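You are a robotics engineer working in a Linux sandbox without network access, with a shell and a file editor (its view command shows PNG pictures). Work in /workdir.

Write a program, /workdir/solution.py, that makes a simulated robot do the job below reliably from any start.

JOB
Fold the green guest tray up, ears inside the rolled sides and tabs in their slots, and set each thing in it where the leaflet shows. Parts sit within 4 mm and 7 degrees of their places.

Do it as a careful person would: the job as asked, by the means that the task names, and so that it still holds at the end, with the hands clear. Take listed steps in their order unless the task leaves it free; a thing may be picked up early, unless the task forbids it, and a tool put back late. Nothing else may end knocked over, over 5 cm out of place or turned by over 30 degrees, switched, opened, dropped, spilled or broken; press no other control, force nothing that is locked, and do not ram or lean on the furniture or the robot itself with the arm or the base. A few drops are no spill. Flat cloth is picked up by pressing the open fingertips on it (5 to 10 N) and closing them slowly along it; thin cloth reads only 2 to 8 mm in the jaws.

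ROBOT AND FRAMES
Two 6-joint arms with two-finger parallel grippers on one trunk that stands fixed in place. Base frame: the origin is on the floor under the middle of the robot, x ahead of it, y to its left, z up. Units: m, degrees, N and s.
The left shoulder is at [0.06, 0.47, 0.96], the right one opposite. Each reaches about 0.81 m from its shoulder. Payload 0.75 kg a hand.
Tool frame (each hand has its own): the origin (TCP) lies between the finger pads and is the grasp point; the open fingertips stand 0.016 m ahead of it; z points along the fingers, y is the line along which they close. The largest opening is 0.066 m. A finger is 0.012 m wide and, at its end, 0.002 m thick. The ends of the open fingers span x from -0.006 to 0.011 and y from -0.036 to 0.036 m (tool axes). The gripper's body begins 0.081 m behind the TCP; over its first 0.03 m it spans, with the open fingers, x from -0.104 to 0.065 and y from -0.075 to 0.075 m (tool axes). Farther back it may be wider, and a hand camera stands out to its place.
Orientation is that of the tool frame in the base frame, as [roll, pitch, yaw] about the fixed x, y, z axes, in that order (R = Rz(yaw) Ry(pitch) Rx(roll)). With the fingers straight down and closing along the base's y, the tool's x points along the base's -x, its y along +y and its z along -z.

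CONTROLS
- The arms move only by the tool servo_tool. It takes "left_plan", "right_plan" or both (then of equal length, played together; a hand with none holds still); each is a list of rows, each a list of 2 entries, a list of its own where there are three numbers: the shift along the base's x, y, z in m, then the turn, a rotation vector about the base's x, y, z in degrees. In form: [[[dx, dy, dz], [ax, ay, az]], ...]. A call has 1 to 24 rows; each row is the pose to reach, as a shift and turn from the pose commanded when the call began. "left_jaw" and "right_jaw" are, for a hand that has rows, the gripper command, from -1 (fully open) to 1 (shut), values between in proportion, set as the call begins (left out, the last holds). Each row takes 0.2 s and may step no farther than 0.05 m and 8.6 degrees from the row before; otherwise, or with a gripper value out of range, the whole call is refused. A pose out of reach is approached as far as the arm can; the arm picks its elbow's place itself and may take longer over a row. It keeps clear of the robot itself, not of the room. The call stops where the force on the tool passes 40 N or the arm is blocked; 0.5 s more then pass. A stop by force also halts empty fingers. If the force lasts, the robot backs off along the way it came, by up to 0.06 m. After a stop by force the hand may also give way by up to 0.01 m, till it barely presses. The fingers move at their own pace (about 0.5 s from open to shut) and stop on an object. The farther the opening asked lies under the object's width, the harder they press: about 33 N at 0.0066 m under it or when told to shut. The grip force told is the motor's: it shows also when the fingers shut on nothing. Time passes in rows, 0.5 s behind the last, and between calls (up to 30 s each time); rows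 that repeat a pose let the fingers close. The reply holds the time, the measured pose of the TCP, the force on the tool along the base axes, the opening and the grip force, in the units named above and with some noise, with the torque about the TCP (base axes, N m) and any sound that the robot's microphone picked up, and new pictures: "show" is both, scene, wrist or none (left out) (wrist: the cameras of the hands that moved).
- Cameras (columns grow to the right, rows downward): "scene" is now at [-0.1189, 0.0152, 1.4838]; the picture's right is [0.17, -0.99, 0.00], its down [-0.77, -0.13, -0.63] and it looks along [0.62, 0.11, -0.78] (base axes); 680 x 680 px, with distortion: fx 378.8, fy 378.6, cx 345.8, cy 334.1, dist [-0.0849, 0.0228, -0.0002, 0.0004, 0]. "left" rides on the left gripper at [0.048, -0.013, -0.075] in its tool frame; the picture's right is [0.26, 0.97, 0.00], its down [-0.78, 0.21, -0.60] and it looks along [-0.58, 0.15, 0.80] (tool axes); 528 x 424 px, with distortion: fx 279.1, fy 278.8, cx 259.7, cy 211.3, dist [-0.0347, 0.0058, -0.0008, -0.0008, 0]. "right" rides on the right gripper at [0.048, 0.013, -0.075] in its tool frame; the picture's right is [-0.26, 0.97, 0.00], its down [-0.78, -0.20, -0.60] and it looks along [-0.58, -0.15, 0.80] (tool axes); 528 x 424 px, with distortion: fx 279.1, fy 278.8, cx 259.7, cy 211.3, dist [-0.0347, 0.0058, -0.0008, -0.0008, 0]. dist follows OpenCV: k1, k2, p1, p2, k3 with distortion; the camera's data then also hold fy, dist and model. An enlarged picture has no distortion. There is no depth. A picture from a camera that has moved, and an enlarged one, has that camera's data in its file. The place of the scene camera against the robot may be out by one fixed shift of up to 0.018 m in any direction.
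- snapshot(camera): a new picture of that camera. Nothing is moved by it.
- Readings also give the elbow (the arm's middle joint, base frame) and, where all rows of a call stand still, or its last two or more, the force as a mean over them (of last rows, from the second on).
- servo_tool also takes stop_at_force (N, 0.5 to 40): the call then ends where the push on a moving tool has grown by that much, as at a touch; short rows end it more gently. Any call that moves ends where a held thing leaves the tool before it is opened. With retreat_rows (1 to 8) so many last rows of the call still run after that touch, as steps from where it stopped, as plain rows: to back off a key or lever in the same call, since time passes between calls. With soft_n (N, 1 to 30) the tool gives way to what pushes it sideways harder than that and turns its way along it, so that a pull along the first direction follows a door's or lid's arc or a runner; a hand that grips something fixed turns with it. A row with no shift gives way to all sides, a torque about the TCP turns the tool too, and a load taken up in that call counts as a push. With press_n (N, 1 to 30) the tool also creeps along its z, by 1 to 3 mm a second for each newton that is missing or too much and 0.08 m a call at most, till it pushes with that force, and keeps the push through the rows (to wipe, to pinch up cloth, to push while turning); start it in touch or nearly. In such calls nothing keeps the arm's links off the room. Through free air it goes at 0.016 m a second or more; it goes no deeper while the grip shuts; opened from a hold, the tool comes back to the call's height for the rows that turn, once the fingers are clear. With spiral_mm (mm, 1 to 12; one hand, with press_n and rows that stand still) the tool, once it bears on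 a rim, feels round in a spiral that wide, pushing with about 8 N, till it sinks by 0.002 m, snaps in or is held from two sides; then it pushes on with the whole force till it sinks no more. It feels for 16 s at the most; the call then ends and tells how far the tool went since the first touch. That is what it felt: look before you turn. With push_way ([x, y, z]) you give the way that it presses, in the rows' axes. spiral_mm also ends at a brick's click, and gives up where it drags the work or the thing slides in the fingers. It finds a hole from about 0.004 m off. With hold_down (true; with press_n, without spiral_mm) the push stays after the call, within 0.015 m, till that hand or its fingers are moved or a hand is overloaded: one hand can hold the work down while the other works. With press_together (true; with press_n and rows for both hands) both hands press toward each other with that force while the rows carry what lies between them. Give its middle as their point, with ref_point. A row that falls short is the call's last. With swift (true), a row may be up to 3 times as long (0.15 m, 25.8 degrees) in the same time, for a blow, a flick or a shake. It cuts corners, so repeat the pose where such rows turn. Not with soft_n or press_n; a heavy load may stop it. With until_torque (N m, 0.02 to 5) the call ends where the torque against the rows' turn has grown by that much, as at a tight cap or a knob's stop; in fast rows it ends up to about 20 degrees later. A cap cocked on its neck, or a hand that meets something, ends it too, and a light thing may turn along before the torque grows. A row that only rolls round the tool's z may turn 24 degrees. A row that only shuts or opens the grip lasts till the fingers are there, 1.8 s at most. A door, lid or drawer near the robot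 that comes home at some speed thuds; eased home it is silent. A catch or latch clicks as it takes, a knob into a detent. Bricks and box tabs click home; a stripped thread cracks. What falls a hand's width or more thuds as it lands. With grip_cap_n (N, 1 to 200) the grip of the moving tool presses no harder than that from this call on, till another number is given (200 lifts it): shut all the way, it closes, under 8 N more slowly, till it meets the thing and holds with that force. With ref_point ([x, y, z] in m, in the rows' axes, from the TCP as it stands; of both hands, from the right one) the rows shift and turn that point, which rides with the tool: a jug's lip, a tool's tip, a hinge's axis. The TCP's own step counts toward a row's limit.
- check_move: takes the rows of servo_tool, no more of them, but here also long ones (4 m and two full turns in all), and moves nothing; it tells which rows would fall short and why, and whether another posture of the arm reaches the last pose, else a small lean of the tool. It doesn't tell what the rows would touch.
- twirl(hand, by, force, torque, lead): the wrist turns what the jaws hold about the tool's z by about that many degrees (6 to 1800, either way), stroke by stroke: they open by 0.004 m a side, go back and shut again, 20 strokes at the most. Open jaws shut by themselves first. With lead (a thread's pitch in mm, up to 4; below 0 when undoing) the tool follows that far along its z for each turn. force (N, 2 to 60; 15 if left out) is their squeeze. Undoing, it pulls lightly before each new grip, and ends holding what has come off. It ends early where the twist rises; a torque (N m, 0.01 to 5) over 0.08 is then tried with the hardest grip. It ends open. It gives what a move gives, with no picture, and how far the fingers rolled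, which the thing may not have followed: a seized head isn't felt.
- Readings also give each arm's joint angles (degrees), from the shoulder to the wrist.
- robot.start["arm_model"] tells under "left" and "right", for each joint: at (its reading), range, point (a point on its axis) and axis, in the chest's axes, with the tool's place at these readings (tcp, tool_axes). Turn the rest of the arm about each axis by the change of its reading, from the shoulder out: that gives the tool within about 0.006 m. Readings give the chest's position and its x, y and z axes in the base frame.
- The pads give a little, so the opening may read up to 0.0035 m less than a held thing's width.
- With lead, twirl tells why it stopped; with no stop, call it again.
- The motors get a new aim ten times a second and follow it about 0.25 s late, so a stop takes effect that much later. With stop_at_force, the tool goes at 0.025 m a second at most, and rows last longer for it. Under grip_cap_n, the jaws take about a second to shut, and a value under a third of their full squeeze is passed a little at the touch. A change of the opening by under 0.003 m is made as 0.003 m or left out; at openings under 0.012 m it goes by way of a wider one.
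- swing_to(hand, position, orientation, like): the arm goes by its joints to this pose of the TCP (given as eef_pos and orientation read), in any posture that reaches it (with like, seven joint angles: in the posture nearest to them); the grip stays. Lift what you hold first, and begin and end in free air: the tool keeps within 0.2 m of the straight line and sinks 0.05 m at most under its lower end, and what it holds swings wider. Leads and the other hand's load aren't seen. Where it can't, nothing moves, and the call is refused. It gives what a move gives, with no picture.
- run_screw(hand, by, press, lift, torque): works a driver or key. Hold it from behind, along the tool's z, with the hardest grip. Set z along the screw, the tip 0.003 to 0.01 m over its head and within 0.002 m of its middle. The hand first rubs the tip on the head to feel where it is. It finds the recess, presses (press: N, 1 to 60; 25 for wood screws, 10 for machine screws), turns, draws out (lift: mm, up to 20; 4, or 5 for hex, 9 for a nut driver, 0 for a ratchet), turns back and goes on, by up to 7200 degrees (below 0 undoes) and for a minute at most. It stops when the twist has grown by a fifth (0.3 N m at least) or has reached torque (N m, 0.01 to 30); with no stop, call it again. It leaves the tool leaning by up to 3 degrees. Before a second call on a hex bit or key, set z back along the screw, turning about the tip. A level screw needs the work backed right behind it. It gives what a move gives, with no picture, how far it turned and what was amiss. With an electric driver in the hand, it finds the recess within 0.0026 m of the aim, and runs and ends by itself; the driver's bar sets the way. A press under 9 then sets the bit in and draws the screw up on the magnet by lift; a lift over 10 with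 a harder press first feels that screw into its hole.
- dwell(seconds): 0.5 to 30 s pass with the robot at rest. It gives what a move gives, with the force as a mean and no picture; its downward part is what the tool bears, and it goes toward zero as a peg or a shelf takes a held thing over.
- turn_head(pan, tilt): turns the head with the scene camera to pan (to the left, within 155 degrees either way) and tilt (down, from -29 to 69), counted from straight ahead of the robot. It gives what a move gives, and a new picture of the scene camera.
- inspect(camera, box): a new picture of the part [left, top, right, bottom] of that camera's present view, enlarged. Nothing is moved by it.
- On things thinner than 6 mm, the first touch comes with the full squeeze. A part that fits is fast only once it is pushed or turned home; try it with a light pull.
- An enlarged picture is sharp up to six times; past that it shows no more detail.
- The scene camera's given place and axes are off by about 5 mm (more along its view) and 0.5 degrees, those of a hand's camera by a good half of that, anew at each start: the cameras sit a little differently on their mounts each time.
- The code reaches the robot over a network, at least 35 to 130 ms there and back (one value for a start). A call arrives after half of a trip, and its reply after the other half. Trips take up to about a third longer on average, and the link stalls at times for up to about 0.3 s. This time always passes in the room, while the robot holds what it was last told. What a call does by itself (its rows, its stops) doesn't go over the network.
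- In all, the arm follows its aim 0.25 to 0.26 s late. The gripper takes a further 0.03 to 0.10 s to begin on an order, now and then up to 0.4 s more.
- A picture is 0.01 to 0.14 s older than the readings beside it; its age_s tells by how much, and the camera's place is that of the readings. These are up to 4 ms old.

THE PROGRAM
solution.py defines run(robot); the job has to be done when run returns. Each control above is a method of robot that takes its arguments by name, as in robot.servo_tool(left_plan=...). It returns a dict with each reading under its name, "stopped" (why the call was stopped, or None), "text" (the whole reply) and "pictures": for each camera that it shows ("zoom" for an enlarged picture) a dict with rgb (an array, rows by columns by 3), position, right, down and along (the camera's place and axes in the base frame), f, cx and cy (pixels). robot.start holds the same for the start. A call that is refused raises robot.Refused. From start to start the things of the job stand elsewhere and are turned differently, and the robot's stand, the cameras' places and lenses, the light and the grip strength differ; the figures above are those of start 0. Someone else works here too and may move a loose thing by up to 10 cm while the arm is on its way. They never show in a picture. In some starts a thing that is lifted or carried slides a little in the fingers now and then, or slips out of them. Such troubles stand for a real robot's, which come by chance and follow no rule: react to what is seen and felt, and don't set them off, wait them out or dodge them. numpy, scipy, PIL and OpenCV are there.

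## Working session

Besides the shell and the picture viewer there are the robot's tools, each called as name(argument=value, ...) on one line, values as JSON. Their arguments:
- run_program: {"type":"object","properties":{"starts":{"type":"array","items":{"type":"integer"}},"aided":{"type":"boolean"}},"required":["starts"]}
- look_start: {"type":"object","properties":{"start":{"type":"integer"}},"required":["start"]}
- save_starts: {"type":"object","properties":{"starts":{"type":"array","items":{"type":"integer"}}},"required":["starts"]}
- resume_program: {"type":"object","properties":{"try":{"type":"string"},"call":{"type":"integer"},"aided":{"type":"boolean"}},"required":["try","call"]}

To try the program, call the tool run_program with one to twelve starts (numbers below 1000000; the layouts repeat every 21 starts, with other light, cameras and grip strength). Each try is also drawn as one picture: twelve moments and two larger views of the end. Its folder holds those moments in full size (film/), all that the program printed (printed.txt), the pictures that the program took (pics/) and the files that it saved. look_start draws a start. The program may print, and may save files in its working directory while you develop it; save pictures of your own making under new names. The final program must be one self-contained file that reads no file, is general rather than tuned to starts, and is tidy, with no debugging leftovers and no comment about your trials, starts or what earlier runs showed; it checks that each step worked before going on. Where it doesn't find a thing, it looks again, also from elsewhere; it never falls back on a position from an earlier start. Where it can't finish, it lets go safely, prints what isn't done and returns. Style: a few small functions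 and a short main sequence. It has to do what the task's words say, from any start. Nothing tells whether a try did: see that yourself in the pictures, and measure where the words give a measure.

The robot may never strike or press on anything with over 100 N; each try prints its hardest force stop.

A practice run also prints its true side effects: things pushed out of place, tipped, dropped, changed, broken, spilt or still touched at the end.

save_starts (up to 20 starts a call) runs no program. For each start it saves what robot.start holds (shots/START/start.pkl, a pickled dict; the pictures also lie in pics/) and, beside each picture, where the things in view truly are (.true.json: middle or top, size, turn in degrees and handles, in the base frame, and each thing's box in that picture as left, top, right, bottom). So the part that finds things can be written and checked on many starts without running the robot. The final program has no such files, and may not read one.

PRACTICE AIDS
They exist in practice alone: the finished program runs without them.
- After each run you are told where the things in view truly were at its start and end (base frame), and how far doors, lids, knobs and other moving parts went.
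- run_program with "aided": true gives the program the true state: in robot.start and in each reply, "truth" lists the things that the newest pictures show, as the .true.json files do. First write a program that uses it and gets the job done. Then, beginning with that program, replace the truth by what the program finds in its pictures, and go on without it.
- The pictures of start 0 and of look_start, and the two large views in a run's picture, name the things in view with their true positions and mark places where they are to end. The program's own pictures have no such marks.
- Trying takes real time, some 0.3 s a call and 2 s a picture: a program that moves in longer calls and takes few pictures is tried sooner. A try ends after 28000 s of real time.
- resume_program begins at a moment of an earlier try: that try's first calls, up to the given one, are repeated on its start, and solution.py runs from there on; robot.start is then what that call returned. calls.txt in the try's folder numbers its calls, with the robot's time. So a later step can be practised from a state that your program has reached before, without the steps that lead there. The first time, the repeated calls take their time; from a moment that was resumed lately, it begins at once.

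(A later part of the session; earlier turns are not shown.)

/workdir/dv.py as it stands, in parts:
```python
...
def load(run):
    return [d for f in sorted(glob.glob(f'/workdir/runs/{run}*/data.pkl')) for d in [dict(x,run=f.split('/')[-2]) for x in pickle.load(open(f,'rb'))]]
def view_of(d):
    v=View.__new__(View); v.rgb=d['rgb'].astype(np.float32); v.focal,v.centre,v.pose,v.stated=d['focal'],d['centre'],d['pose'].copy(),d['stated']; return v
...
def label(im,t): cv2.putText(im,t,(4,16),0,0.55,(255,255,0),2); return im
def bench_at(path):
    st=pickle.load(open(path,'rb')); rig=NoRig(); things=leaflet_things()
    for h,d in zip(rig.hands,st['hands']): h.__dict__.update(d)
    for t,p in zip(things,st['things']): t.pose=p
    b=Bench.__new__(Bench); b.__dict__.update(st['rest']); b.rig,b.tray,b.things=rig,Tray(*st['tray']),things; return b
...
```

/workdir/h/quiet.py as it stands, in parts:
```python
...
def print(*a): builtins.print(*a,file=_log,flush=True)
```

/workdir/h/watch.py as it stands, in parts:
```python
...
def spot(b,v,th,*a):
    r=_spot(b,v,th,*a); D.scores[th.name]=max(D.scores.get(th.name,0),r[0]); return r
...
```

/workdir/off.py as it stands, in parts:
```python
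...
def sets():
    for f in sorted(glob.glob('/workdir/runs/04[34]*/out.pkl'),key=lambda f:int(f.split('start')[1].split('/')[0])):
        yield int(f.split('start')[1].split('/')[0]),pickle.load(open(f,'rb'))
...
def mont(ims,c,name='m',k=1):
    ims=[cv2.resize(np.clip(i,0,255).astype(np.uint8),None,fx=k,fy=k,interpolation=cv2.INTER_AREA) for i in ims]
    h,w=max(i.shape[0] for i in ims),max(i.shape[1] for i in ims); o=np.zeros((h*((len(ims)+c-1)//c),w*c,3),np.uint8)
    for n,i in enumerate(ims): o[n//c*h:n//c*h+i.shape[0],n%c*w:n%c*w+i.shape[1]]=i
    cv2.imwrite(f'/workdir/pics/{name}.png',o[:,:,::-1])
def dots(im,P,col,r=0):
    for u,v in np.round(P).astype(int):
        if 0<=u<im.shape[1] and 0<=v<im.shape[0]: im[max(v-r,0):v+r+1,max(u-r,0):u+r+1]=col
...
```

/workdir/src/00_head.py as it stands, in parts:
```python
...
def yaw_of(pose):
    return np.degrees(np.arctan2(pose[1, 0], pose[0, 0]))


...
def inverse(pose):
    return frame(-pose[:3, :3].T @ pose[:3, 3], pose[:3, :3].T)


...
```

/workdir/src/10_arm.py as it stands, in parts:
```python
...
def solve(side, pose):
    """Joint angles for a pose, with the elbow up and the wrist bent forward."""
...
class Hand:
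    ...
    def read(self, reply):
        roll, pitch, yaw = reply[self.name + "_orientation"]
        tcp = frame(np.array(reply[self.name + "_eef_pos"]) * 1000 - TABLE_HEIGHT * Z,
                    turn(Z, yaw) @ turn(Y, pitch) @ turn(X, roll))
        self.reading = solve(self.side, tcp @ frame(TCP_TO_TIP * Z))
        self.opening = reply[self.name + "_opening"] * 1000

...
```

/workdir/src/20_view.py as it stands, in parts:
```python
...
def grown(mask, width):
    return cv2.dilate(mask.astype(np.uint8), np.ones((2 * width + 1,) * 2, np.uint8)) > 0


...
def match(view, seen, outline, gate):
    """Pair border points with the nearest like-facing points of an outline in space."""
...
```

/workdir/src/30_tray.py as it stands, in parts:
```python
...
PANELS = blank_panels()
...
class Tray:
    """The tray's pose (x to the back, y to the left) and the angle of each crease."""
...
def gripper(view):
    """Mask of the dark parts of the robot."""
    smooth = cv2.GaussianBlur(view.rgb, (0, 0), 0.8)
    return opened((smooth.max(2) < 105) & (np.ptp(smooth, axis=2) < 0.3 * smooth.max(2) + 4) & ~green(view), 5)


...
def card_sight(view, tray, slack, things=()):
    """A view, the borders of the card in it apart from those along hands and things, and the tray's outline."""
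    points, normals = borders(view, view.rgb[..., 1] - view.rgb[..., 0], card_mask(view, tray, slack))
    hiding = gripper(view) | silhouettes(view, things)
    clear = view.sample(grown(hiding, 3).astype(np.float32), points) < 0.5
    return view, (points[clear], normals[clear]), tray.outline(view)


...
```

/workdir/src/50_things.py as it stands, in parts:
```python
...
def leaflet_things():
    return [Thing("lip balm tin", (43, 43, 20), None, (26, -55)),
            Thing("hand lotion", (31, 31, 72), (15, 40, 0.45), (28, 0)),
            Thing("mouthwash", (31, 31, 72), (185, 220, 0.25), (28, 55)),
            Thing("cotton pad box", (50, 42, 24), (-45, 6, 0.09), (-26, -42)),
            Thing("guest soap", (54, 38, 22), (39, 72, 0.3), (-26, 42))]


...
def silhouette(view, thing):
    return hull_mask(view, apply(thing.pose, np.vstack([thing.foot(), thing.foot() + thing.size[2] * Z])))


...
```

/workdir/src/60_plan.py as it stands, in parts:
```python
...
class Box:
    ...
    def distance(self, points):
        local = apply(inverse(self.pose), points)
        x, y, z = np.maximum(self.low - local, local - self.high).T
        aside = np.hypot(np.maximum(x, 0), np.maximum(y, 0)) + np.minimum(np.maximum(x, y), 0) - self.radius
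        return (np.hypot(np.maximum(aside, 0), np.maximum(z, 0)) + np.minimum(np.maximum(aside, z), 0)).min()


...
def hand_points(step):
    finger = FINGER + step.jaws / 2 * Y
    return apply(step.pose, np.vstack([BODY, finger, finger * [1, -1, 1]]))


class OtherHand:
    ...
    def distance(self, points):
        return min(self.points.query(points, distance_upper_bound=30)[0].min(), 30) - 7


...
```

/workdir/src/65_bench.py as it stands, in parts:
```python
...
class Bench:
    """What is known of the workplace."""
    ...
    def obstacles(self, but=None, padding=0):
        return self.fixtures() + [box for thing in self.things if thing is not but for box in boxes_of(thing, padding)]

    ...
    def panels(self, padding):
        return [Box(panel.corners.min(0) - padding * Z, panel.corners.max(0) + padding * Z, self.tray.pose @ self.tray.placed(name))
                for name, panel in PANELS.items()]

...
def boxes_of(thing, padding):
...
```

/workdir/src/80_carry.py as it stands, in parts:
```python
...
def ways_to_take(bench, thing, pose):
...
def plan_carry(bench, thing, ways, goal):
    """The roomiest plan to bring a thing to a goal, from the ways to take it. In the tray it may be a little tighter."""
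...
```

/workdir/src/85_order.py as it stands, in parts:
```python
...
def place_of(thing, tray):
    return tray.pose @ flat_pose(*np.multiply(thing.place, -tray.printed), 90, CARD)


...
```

```bash
cd /workdir && cat > t54.py <<'E'
exec(open('dv.py').read())
ims=[]
for d in load(sys.argv[1]):
    if d['kind']!='thing': continue
    hand,name,p=d['extra']; v=view_of(d); things=leaflet_things()
    for t in things: t.pose=d['believed'][t.name]
    th=[t for t in things if t.name==name][0]; th.pose=p
    b=Bench(None,Tray(*d['belief']),things,*d['room'])
    score,pose=spot(b,v,th,[o for o in things if o.size[2]>th.size[2]],p[:3,3],30,grown(gripper(v),2))
    T=d['things'][name]
    print(d['run'],d['n'],hand,name,'%.2f'%score,'moved',(T-p)[:2,3],'err',(pose-T)[:2,3])
    if score<0.5:
        im=v.rgb.copy(); m=silhouette(v,th); im[m&grown(~m,1)]=(255,0,255); ims.append(label(im,'%s %d %s'%(d['run'],d['n'],name)))
mont(ims,3)
E
python3 t54.py 068
```

```text
068_start1 63 left lip balm tin 0.51 moved [-2.35 -0.86] err [ 0.85 -2.14]
068_start1 85 right cotton pad box 0.76 moved [ 2.08 -1.36] err [-1.26  0.79]
068_start11 67 right mouthwash 0.72 moved [-0.36 -1.12] err [ 0.17 -0.14]
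068_start11 91 right cotton pad box 0.61 moved [-0.3  -0.94] err [ 1.07 -0.7 ]
068_start11 406 left lip balm tin 0.67 moved [ 1.16 -0.89] err [-1.66  0.39]
068_start11 431 left hand lotion 0.50 moved [ 0.85 -1.33] err [-1.21  2.63]
068_start11 459 left hand lotion 0.73 moved [ 0.73 -0.8 ] err [-1.68  1.32]
068_start11 483 right mouthwash 0.00 moved [-0.47 -0.86] err [0.47 0.86]
068_start11 492 right mouthwash 0.00 moved [-0.47 -0.84] err [0.47 0.84]
068_start11 519 left mouthwash 0.84 moved [0.39 0.05] err [-0.89  0.49]
068_start11 540 right cotton pad box 0.65 moved [-0.1 -0.6] err [ 1.38 -1.13]
068_start11 562 left guest soap 0.85 moved [2.01 0.3 ] err [-1.7   0.74]
068_start11 578 left guest soap 0.86 moved [1.53 0.22] err [-1.61  0.7 ]
068_start13 67 right mouthwash 0.71 moved [-0.62 -0.05] err [1.96 0.01]
068_start13 426 left lip balm tin 0.56 moved [1.25 0.03] err [-1.75 -1.53]
068_start13 447 left hand lotion 0.58 moved [1.18 0.29] err [-3.15  1.43]
068_start13 468 right mouthwash 0.68 moved [-0.78 -0.09] err [1.31 0.03]
068_start13 491 right cotton pad box 0.42 moved [-0.47 -0.58] err [-0.44  0.57]
068_start13 498 right cotton pad box 0.43 moved [-0.32 -0.67] err [-0.79  0.8 ]
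068_start13 523 left cotton pad box 0.51 moved [1.03 0.35] err [-1.37  1.08]
068_start13 547 left mouthwash 0.80 moved [-0.05  0.47] err [-0.67 -0.51]
068_start13 569 left guest soap 0.79 moved [1.16 1.32] err [-0.83  0.17]
068_start4 61 right mouthwash 0.77 moved [-1.13 -0.28] err [ 0.17 -1.24]
068_start4 83 right cotton pad box 0.66 moved [-1.09  0.07] err [ 0.91 -0.21]
068_start4 418 left lip balm tin 0.70 moved [ 3.03 -0.06] err [-2.03 -0.94]
068_start4 442 left hand lotion 0.73 moved [ 2.15 -0.5 ] err [-2.94  0.51]
068_start4 465 right mouthwash 0.00 moved [-1.43 -0.71] err [1.43 0.71]
068_start4 474 right mouthwash 0.00 moved [-1.43 -0.74] err [1.43 0.74]
068_start4 498 right cotton pad box 0.70 moved [-1.24 -0.45] err [2.51 0.15]
068_start4 522 left guest soap 0.87 moved [3.08 1.53] err [-2.36 -0.6 ]
068_start7 67 left guest soap 0.81 moved [0.83 1.1 ] err [-0.16 -0.37]
068_start7 82 left guest soap 0.81 moved [-0.1   0.77] err [ 0.35 -0.21]
068_start7 430 left lip balm tin 0.60 moved [0.52 0.76] err [-1.52  1.24]
068_start7 456 left hand lotion 0.54 moved [0.76 1.06] err [-0.22  0.32]
068_start7 483 right mouthwash 0.62 moved [ 1.12 -0.03] err [-1.26 -0.25]
068_start7 510 right cotton pad box 0.73 moved [ 0.92 -1.24] err [-1.47 -0.5 ]
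068_start7 533 left guest soap 0.73 moved [0.28 1.01] err [-0.05 -0.38]
068_start9 67 left hand lotion 0.46 moved [-0.61  0.13] err [2.51 0.79]
068_start9 87 right mouthwash 0.29 moved [ 3.06 -0.44] err [-2.14  0.61]
068_start9 96 right mouthwash 0.29 moved [ 3.03 -0.41] err [-1.84  0.46]
068_start9 457 left lip balm tin 0.00 moved [-1.86  1.25] err [ 1.86 -1.25]
068_start9 466 left lip balm tin 0.00 moved [-1.86  1.25] err [ 1.86 -1.25]
068_start9 489 left lip balm tin 0.60 moved [ 0.2  -0.66] err [-0.7   0.66]
068_start9 511 left hand lotion 0.54 moved [-0.65  0.4 ] err [1.21 0.58]
068_start9 535 right mouthwash 0.53 moved [3.16 0.48] err [-2.7   0.08]
068_start9 564 right cotton pad box 0.69 moved [ 3.28 -0.67] err [-2.75  0.92]
068_start9 587 left guest soap 0.73 moved [-1.13  2.7 ] err [ 1.81 -2.11]
068_start9 610 left mouthwash 0.81 moved [0.21 0.36] err [-0.89 -0.35]
068_start9 636 left hand lotion 0.73 moved [-0.04 -0.25] err [-1.16  0.54]
068_start9 660 left guest soap 0.91 moved [ 0.79 -0.59] err [-2.09  1.01]
```

View /workdir/pics/m.png

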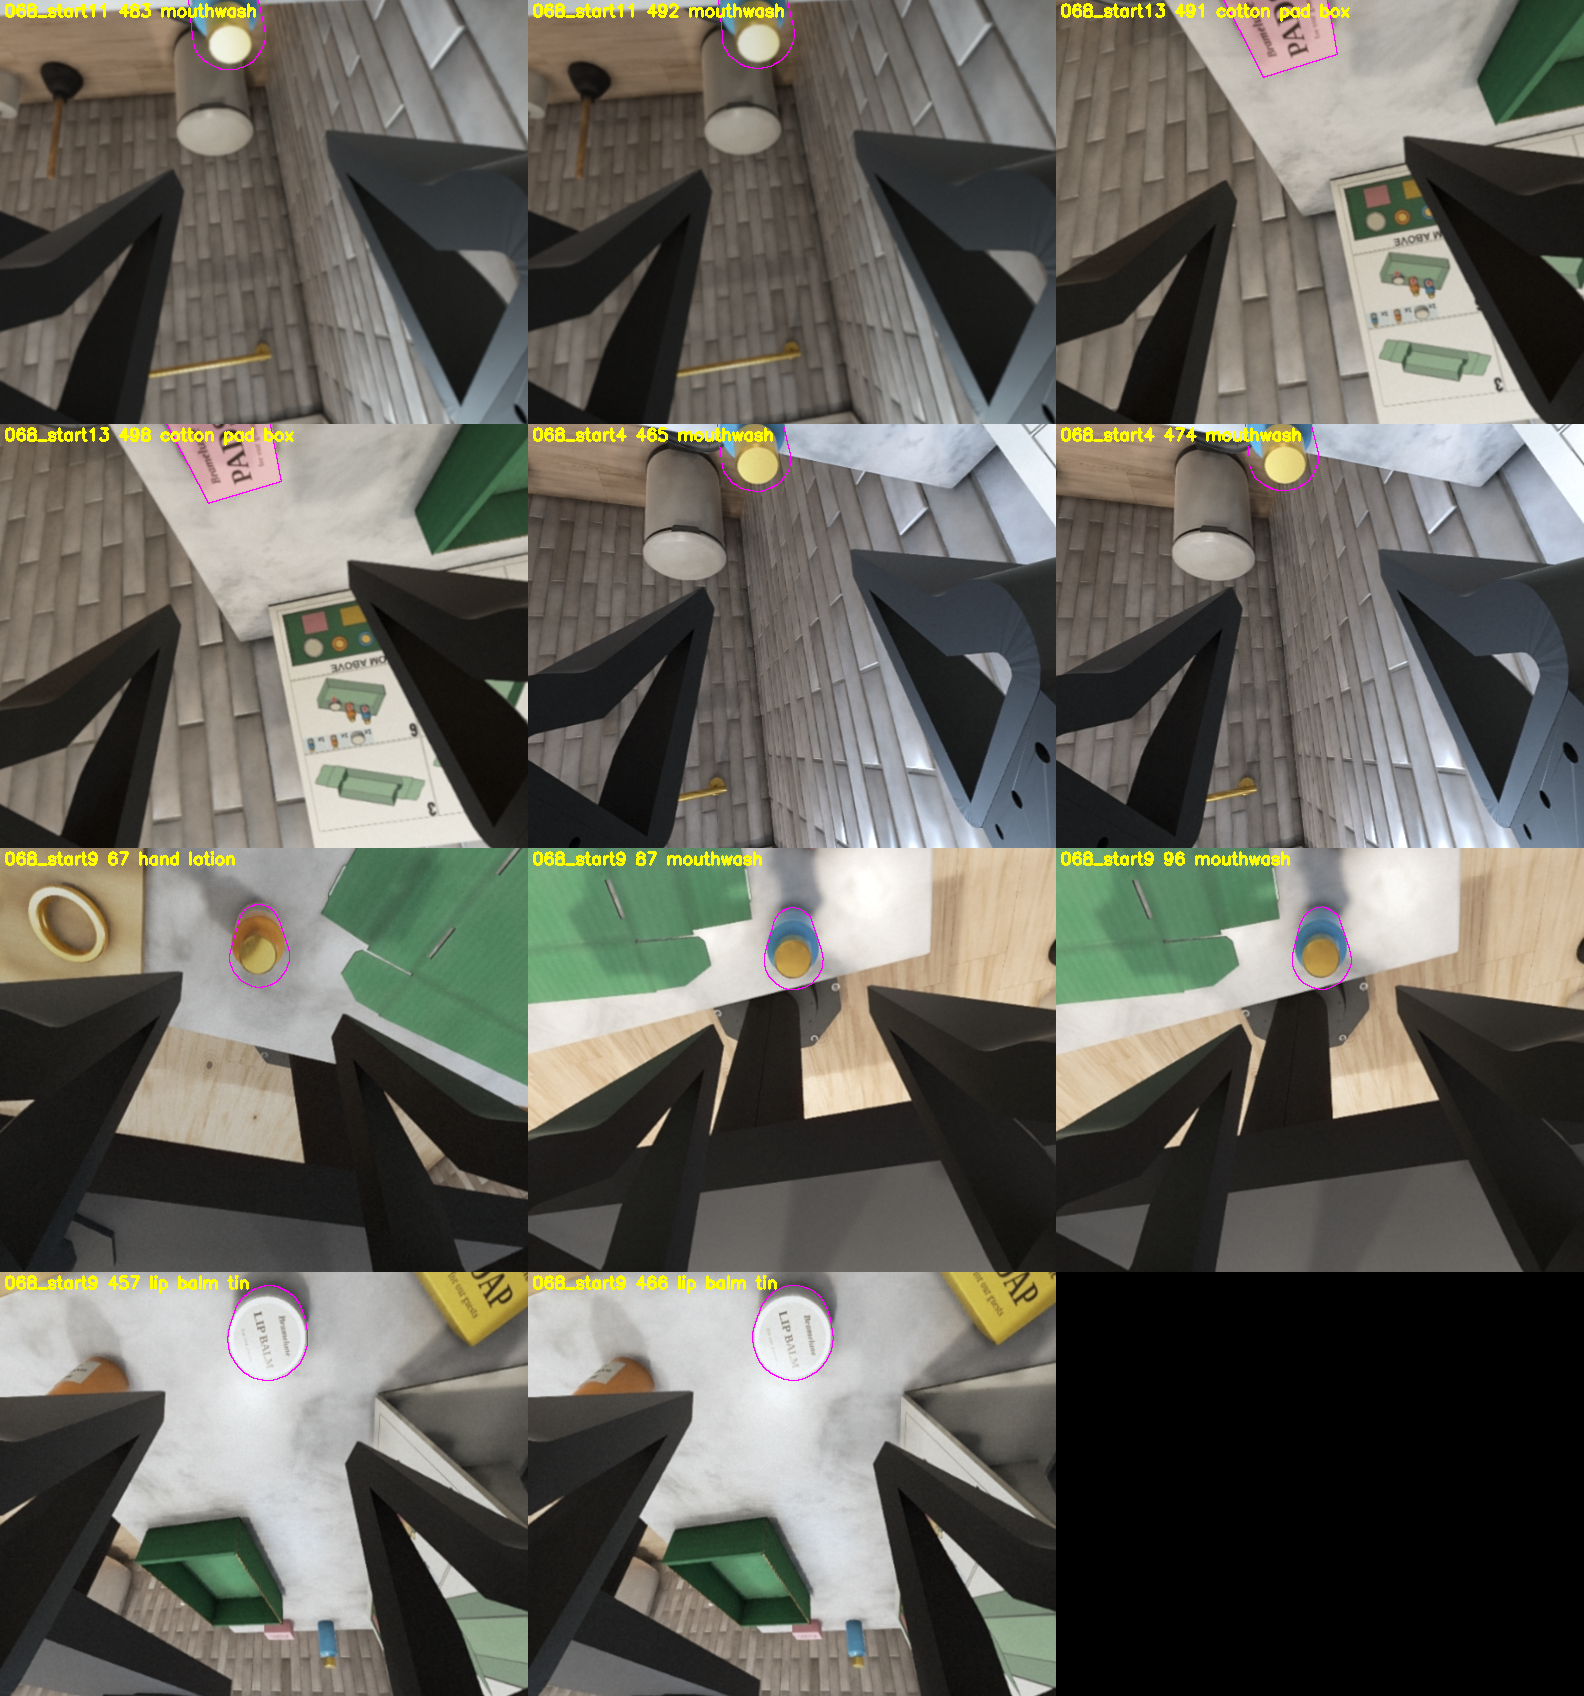

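```bash
cd /workdir && sed -n 1,12p runs/068_start7/log.txt | cut -c1-200; sed -n 64,77p runs/068_start7/calls.txt; grep -n -B4 -A3 "not in the hand" runs/068_start11/log.txt | cut -c1-200; sed -n 560,574p runs/068_start11/calls.txt; python3 - <<'E'
exec(open('dv.py').read())
for r,ns in (('068_start7',(64,80,96)),('068_start11',(560,576))):
    for d in load(r):
        if d['kind']=='scene' and d['n'] in ns: T=d['things']['guest soap']; B=d['believed']['guest soap']; print(r,d['n'],T[:3,3],yaw_of(T),B[:3,3],yaw_of(B))
E
```

```text
60|108 edge 351 board 225 right -359 place (417.0 -60.0 0.0) leaflet (622.6 -98.4 -2.0)
64|130   look (453.1 -74.2 -16.1) sh [0.92] sc 0.61 0.62 0.66 0.75 0.78 0 0 0 4 0 0 0 0 0 0 0 0 p1 8s err (-0.0 -0.0 0.0)
64|130 > carry guest soap (441.0 180.7 90.0)
67|147   thing check 0.81 left corr [0.7 0.7] err [-0.2 -0.4]
Setback: the guest soap is not in the hand
80|170   look (453.0 -74.2 -16.1) sh [0.93] sc 0.58 0.63 0.67 0.71 0.78 0 0 0 4 0 0 0 0 0 0 0 0 p1 9s err (-0.0 0.0 -0.0)
80|170 > carry guest soap (391.0 180.7 90.0)
82|185   thing check 0.81 left corr [0.2 0.6] err [ 0.4 -0.2]
96|216   look (453.1 -74.2 -16.1) sh [0.93] sc 0.59 0.61 0.67 0.72 0.78 0 0 0 4 0 0 0 0 0 0 0 0 p1 13s err (0.0 0.0 0.0)
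96|216 > slide 
109|252   look (432.1 -55.5 -16.6) sh [0.92] sc 0.62 0.62 0.64 0.69 0.78 0 0 0 1 0 0 0 0 0 0 0 0 p1 11s err (0.1 -0.3 -0.5)
109|252 > fold_wall -1 
64 134.8 s inspect
65 145.4 s servo_tool
66 147.4 s servo_tool
67 147.5 s snapshot
68 151.3 s servo_tool
69 152.4 s servo_tool
70 153.4 s servo_tool
71 154.4 s servo_tool
72 157.2 s servo_tool
73 159.8 s servo_tool
74 162.0 s servo_tool
75 167.4 s servo_tool
76 169.2 s servo_tool
77 170.3 s turn_head
71-560|1436   look (376.2 91.1 3.4) sh [0.74] sc 0.66 0.64 0.64 0.71 0.80 90 90 90 90 90 90 90 89 92 90 89 92 p-1 11s err (-0.4 0.2 0.4)
72-560|1436     cotton pad box seen (-0.8 -0.3 0.6) true (-0.7 -0.7 0.0)
73-560|1436 > carry guest soap (347.7 131.5 93.4)
74-562|1450   thing check 0.85 left corr [0.3 1. ] err [-1.7  0.7]
75:Setback: the guest soap is not in the hand
76-576|1471   look (376.3 90.9 3.4) sh [0.74] sc 0.66 0.66 0.64 0.74 0.79 90 90 90 90 90 90 90 89 92 90 89 92 p-1 11s err (-0.3 -0.1 0.4)
77-576|1471 > carry guest soap (347.9 131.3 93.4)
78-578|1486   thing check 0.86 left corr [-0.1  0.9] err [-1.6  0.7]
560 1439.2 s inspect
561 1450.0 s servo_tool
562 1450.1 s snapshot
563 1454.4 s servo_tool
564 1455.3 s servo_tool
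565 1456.3 s servo_tool
566 1459.3 s servo_tool
567 1460.3 s servo_tool
568 1461.2 s servo_tool
569 1462.2 s servo_tool
570 1464.8 s servo_tool
571 1467.0 s servo_tool
572 1470.0 s servo_tool
573 1471.0 s turn_head
574 1471.1 s inspect
068_start7 64 [446.57 153.86   0.  ] 36.86985096597124 [445.74 152.75   0.  ] 36.0
068_start7 80 [388.57 154.99   0.  ] 29.869850965971235 [388.68 154.22   0.  ] 28.999999999999996
068_start7 96 [390.63 180.99   0.  ] 89.86985096597124 [390.51 180.1    0.  ] 90.5
068_start11 560 [348.61 371.97   0.  ] 19.99262751560036 [346.6  371.68   0.  ] 21.5
068_start11 576 [426.6  311.96   0.  ] 13.992627515600363 [425.07 311.75   0.  ] 14.499999999999998
```

```bash
cd /workdir && cat > t55.py <<'E'
exec(open('dv.py').read())
b=bench_at(sys.argv[1]); th=[t for t in b.things if sys.argv[2] in t.name][0]
goal=place_of(th,b.tray); plan=plan_carry(b,th,ways_to_take(b,th,th.pose),goal)
obs=b.obstacles(th)+b.panels(1); names=['f']*7+[t.name for t in b.things if t is not th for _ in boxes_of(t,0)]+list(PANELS)
print(plan.room,plan.hand.name,plan.alike[0].jaws,'z axis',plan.sets[3].pose[:3,2],'x',plan.sets[3].pose[:3,0],solve(plan.hand.side,plan.sets[3].pose))
for st in plan.sets:
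    P=hand_points(st); d=[o.distance(P) for o in obs]; k=np.argmin(d); print(st.pose[:3,3],st.jaws,'%.1f'%d[k],names[k])
E
python3 t55.py runs/068_start9/ck584.pkl soap; grep -A6 "^584|" runs/068_start9/log.txt | cut -c1-200; sed -n 584,604p runs/068_start9/calls.txt | tr '\n' ' '; python3 - <<'E'
exec(open('dv.py').read())
ims=[]
for d in load('068_start9'):
    if (d['kind']=='scene' and d['n'] in (463,607)) or (d['kind']=='hover' and 584<d['n']<607):
        v=view_of(d); t=Tray(*d['belief']); things=leaflet_things()
        for th in things: th.pose=d['believed'][th.name]
        s=card_sight(v,t,30,things); im=v.rgb.copy(); vv=copy(v); vv.pose=inverse(t.pose)@v.pose
        good=match(vv,s[1],s[2],2)[0]; dots(im,s[1][0][good],(0,0,255)); dots(im,s[1][0][~good],(255,0,0)); ims.append(im); print(d['n'],good.mean())
mont(ims,3)
E
```

```text
0.614218191130874 left 38 z axis [-0.    0.17 -0.98] x [-0.01  0.98  0.17] [-54.52  59.68  60.75   6.14  67.93  32.06]
[362.97  81.79 100.08] 32 37.3 mouthwash
[362.97  81.79  58.08] 32 18.4 mouthwash
[362.97  81.79  16.08] 32 1.7 ('wall', -1)
[362.97  81.79  10.08] 32 -0.7 ('wall', -1)
[362.97  81.79  10.08] 46 -3.4 hand lotion
[362.97  81.79  10.08] 46 -3.4 hand lotion
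[362.97  81.79  45.08] 46 4.6 ('wall', -1)
[362.97  81.79 100.08] 46 33.2 mouthwash
584|1529   look (389.5 43.1 0.7) sh [0.62] sc 0.67 0.64 0.67 0.79 0.77 90 90 90 90 90 90 90 89 92 90 89 92 p-1 12s err (-0.1 1.3 -0.8)
584|1529     cotton pad box seen (-0.3 1.4 -0.2) true (0.5 0.7 -1.0)
584|1529 > carry guest soap (362.9 84.7 90.7)
587|1552   thing check 0.73 left corr [0.7 0.6] err [ 1.8 -2.1]
595|1576   tray check 0.52 corr (0.5 -0.3 0.1) err (0.4 1.1 -0.7)
607|1596   look (381.0 45.4 1.7) sh [0.59] sc 0.69 0.65 0.67 0.71 0.77 90 90 90 90 90 90 90 89 92 90 89 92 p-1 14s err (-1.5 0.8 -0.8)
607|1596     guest soap seen (-1.6 -7.1 0.8) true (-1.3 -7.4 0.0)
607|1596 > carry mouthwash (407.4 101.2 91.7)
610|1620   thing check 0.81 left corr [-0.7  0. ] err [-0.9 -0.3]
584 1532.7 s inspect 585 1548.1 s servo_tool 586 1552.0 s servo_tool 587 1552.1 s snapshot 588 1556.4 s servo_tool 589 1559.3 s servo_tool 590 1560.3 s servo_tool 591 1563.0 s servo_tool 592 1568.5 s servo_tool 593 1574.0 s servo_tool 594 1576.4 s servo_tool 595 1576.5 s snapshot 596 1579.5 s servo_tool 597 1580.6 s servo_tool 598 1583.9 s servo_tool 599 1585.0 s servo_tool 600 1586.0 s servo_tool 601 1587.4 s servo_tool 602 1590.3 s servo_tool 603 1595.2 s servo_tool 604 1596.3 s turn_head 463 0.5860948667966212
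595 0.51375
607 0.6726804123711341
```

View /workdir/pics/m.png

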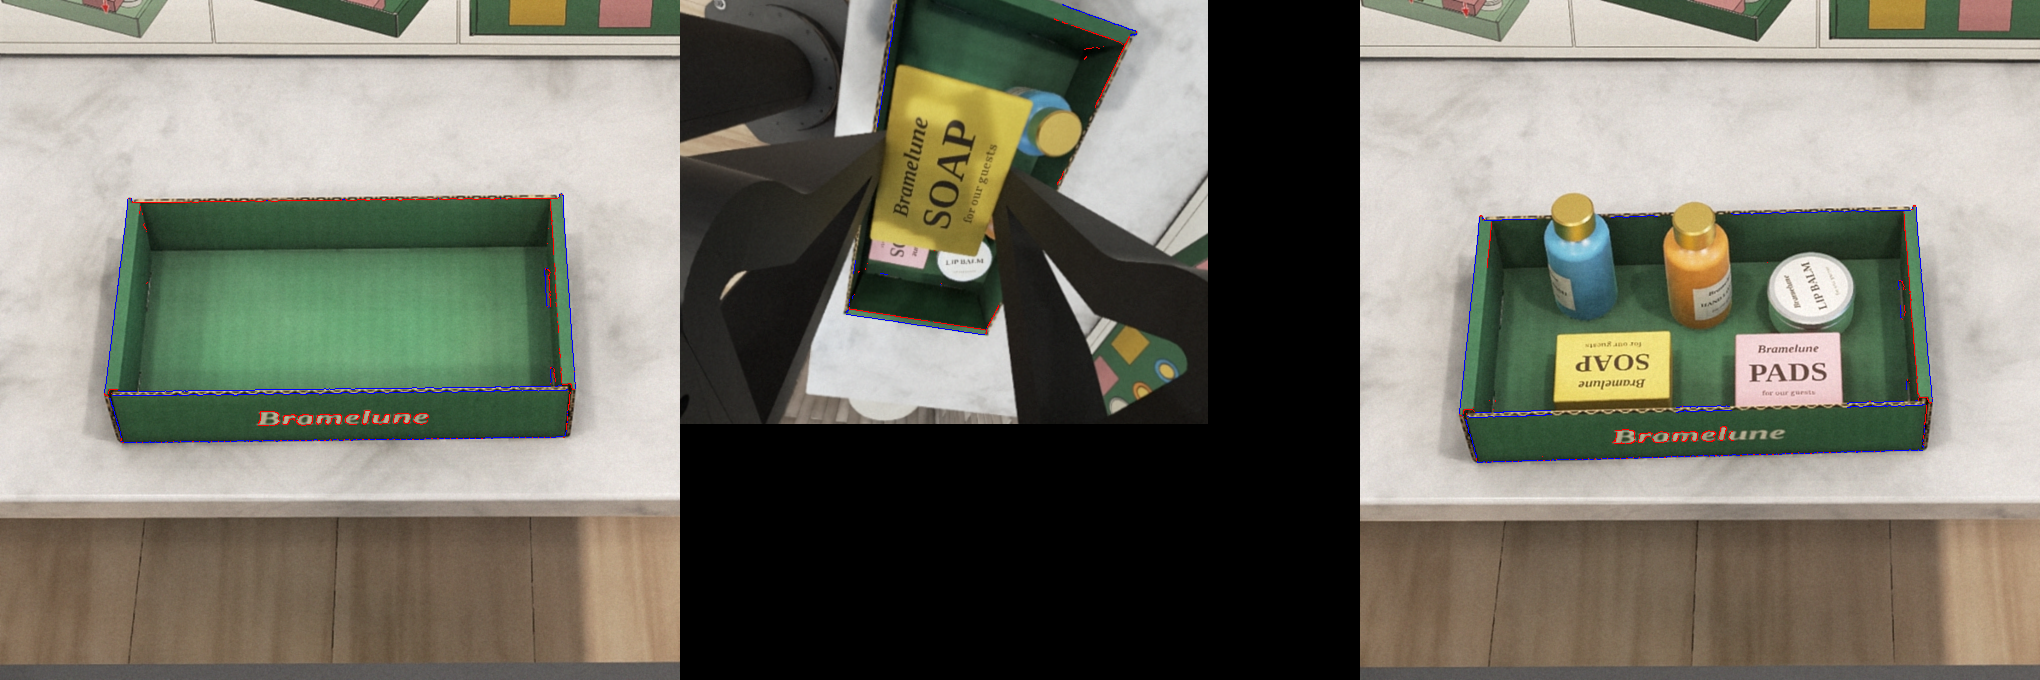

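```bash
cd /workdir && python3 - <<'E'
exec(open('dv.py').read())
ims=[]
for d in load('068_start1/'):
    if (d['kind']=='scene' and d['n'] in (119,)):
        v=view_of(d); t=Tray(*d['tray']); things=leaflet_things()
        for th in things: th.pose=d['believed'][th.name]
        s=card_sight(v,t,40,things); im=v.rgb.copy(); vv=copy(v); vv.pose=inverse(t.pose)@v.pose
        good=match(vv,s[1],s[2],2)[0]; dots(im,s[1][0][good],(0,0,255)); dots(im,s[1][0][~good],(255,0,0)); ims.append(im); print(d['n'],good.mean())
        im=v.rgb.copy(); im[gripper(v)]=(255,0,255); ims.append(im)
mont(ims,3)
E
grep -B1 -A1 "slide" runs/068_start1/log.txt | cut -c1-150
```

```text
107|231   look (480.8 152.5 13.1) sh [0.94] sc 0.57 0.51 0.58 0.73 0.76 0 0 0 0 0 0 0 0 0 0 0 0 p1 12s err (0.8 -0.3 -0.5)
107|231 > slide 
119|269   look (441.1 60.8 14.2) sh [0.92] sc 0.54 0.52 0.57 0.70 0.76 0 0 92 0 0 0 0 0 0 0 0 0 p1 9s err (0.3 0.5 -0.4) TRUE 0 0 0 0 0 0 0 0 -0 0 -0 
119|269 > slide 
129|298   look (430.2 57.1 14.5) sh [0.93] sc 0.54 0.50 0.56 0.70 0.76 0 0 92 0 0 0 0 0 0 0 0 0 p1 10s err (0.4 1.0 -0.1) TRUE 0 0 0 0 0 0 0 0 -0 0 -0Traceback (most recent call last):
  File "<stdin>", line 10, in <module>
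  File "<string>", line 15, in mont
ValueError: max() iterable argument is empty
```

View /workdir/pics/m.png

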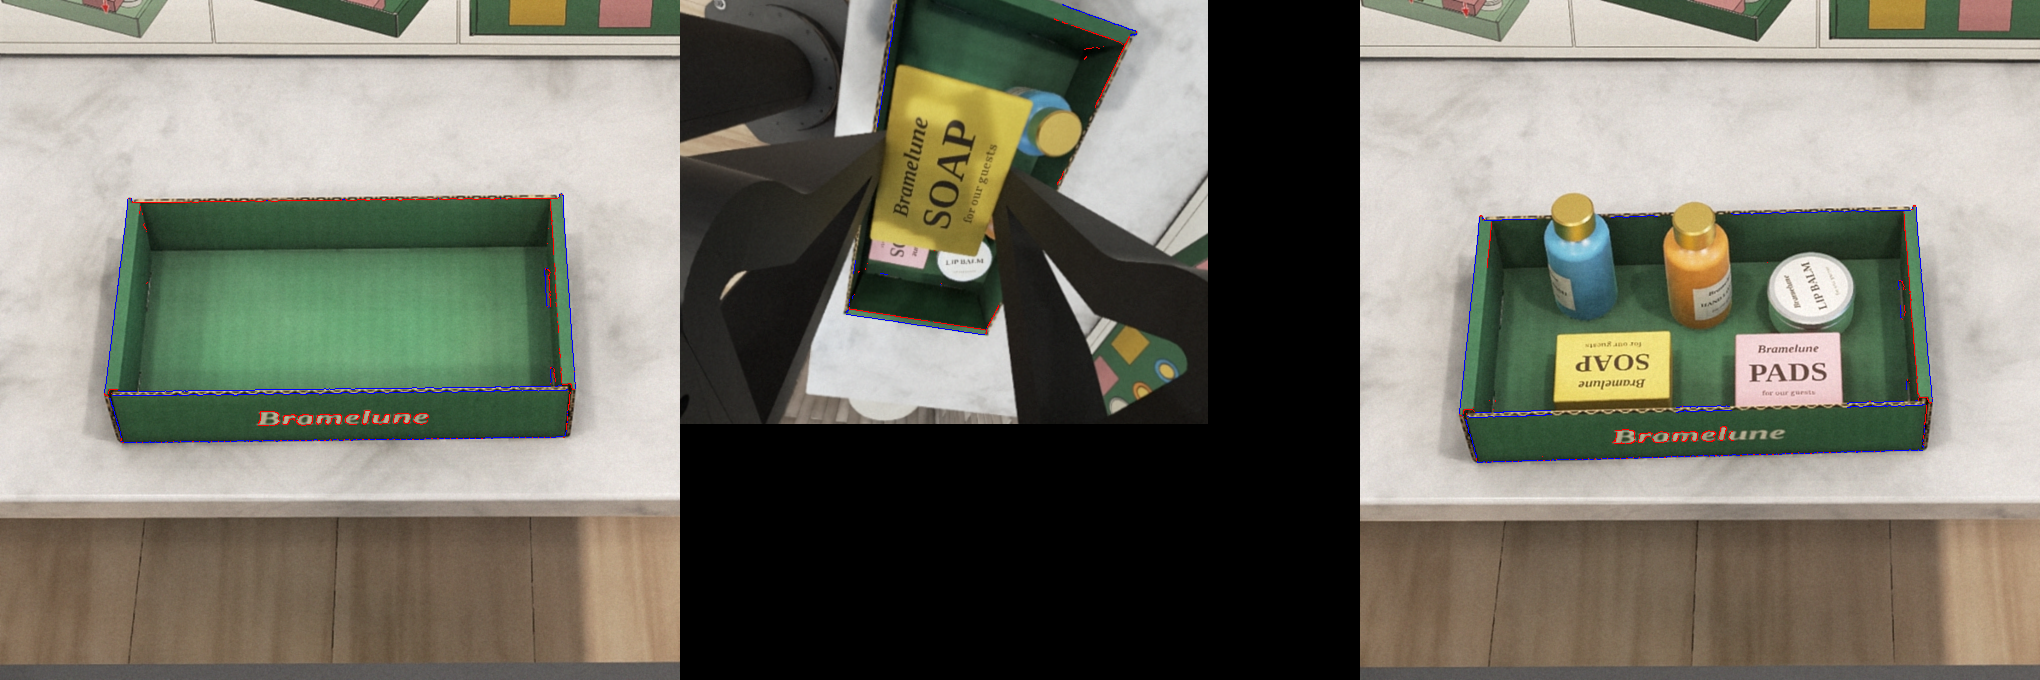

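```bash
cd /workdir && python3 - <<'E'
exec(open('dv.py').read())
ims=[]
for d in load('068_start1'):
    if (d['run']=='068_start1' and d['kind']=='scene' and d['n'] in (119,)):
        v=view_of(d); t=Tray(*d['tray']); things=leaflet_things()
        for th in things: th.pose=d['believed'][th.name]
        s=card_sight(v,t,40,things); im=v.rgb.copy(); vv=copy(v); vv.pose=inverse(t.pose)@v.pose
        good=match(vv,s[1],s[2],2)[0]; dots(im,s[1][0][good],(0,0,255)); dots(im,s[1][0][~good],(255,0,0)); ims.append(im); print(d['n'],good.mean())
        im=v.rgb.copy(); im[gripper(v)]=(255,0,255); ims.append(im)
mont(ims,2)
E
```

```text
119 0.917639827904118
```

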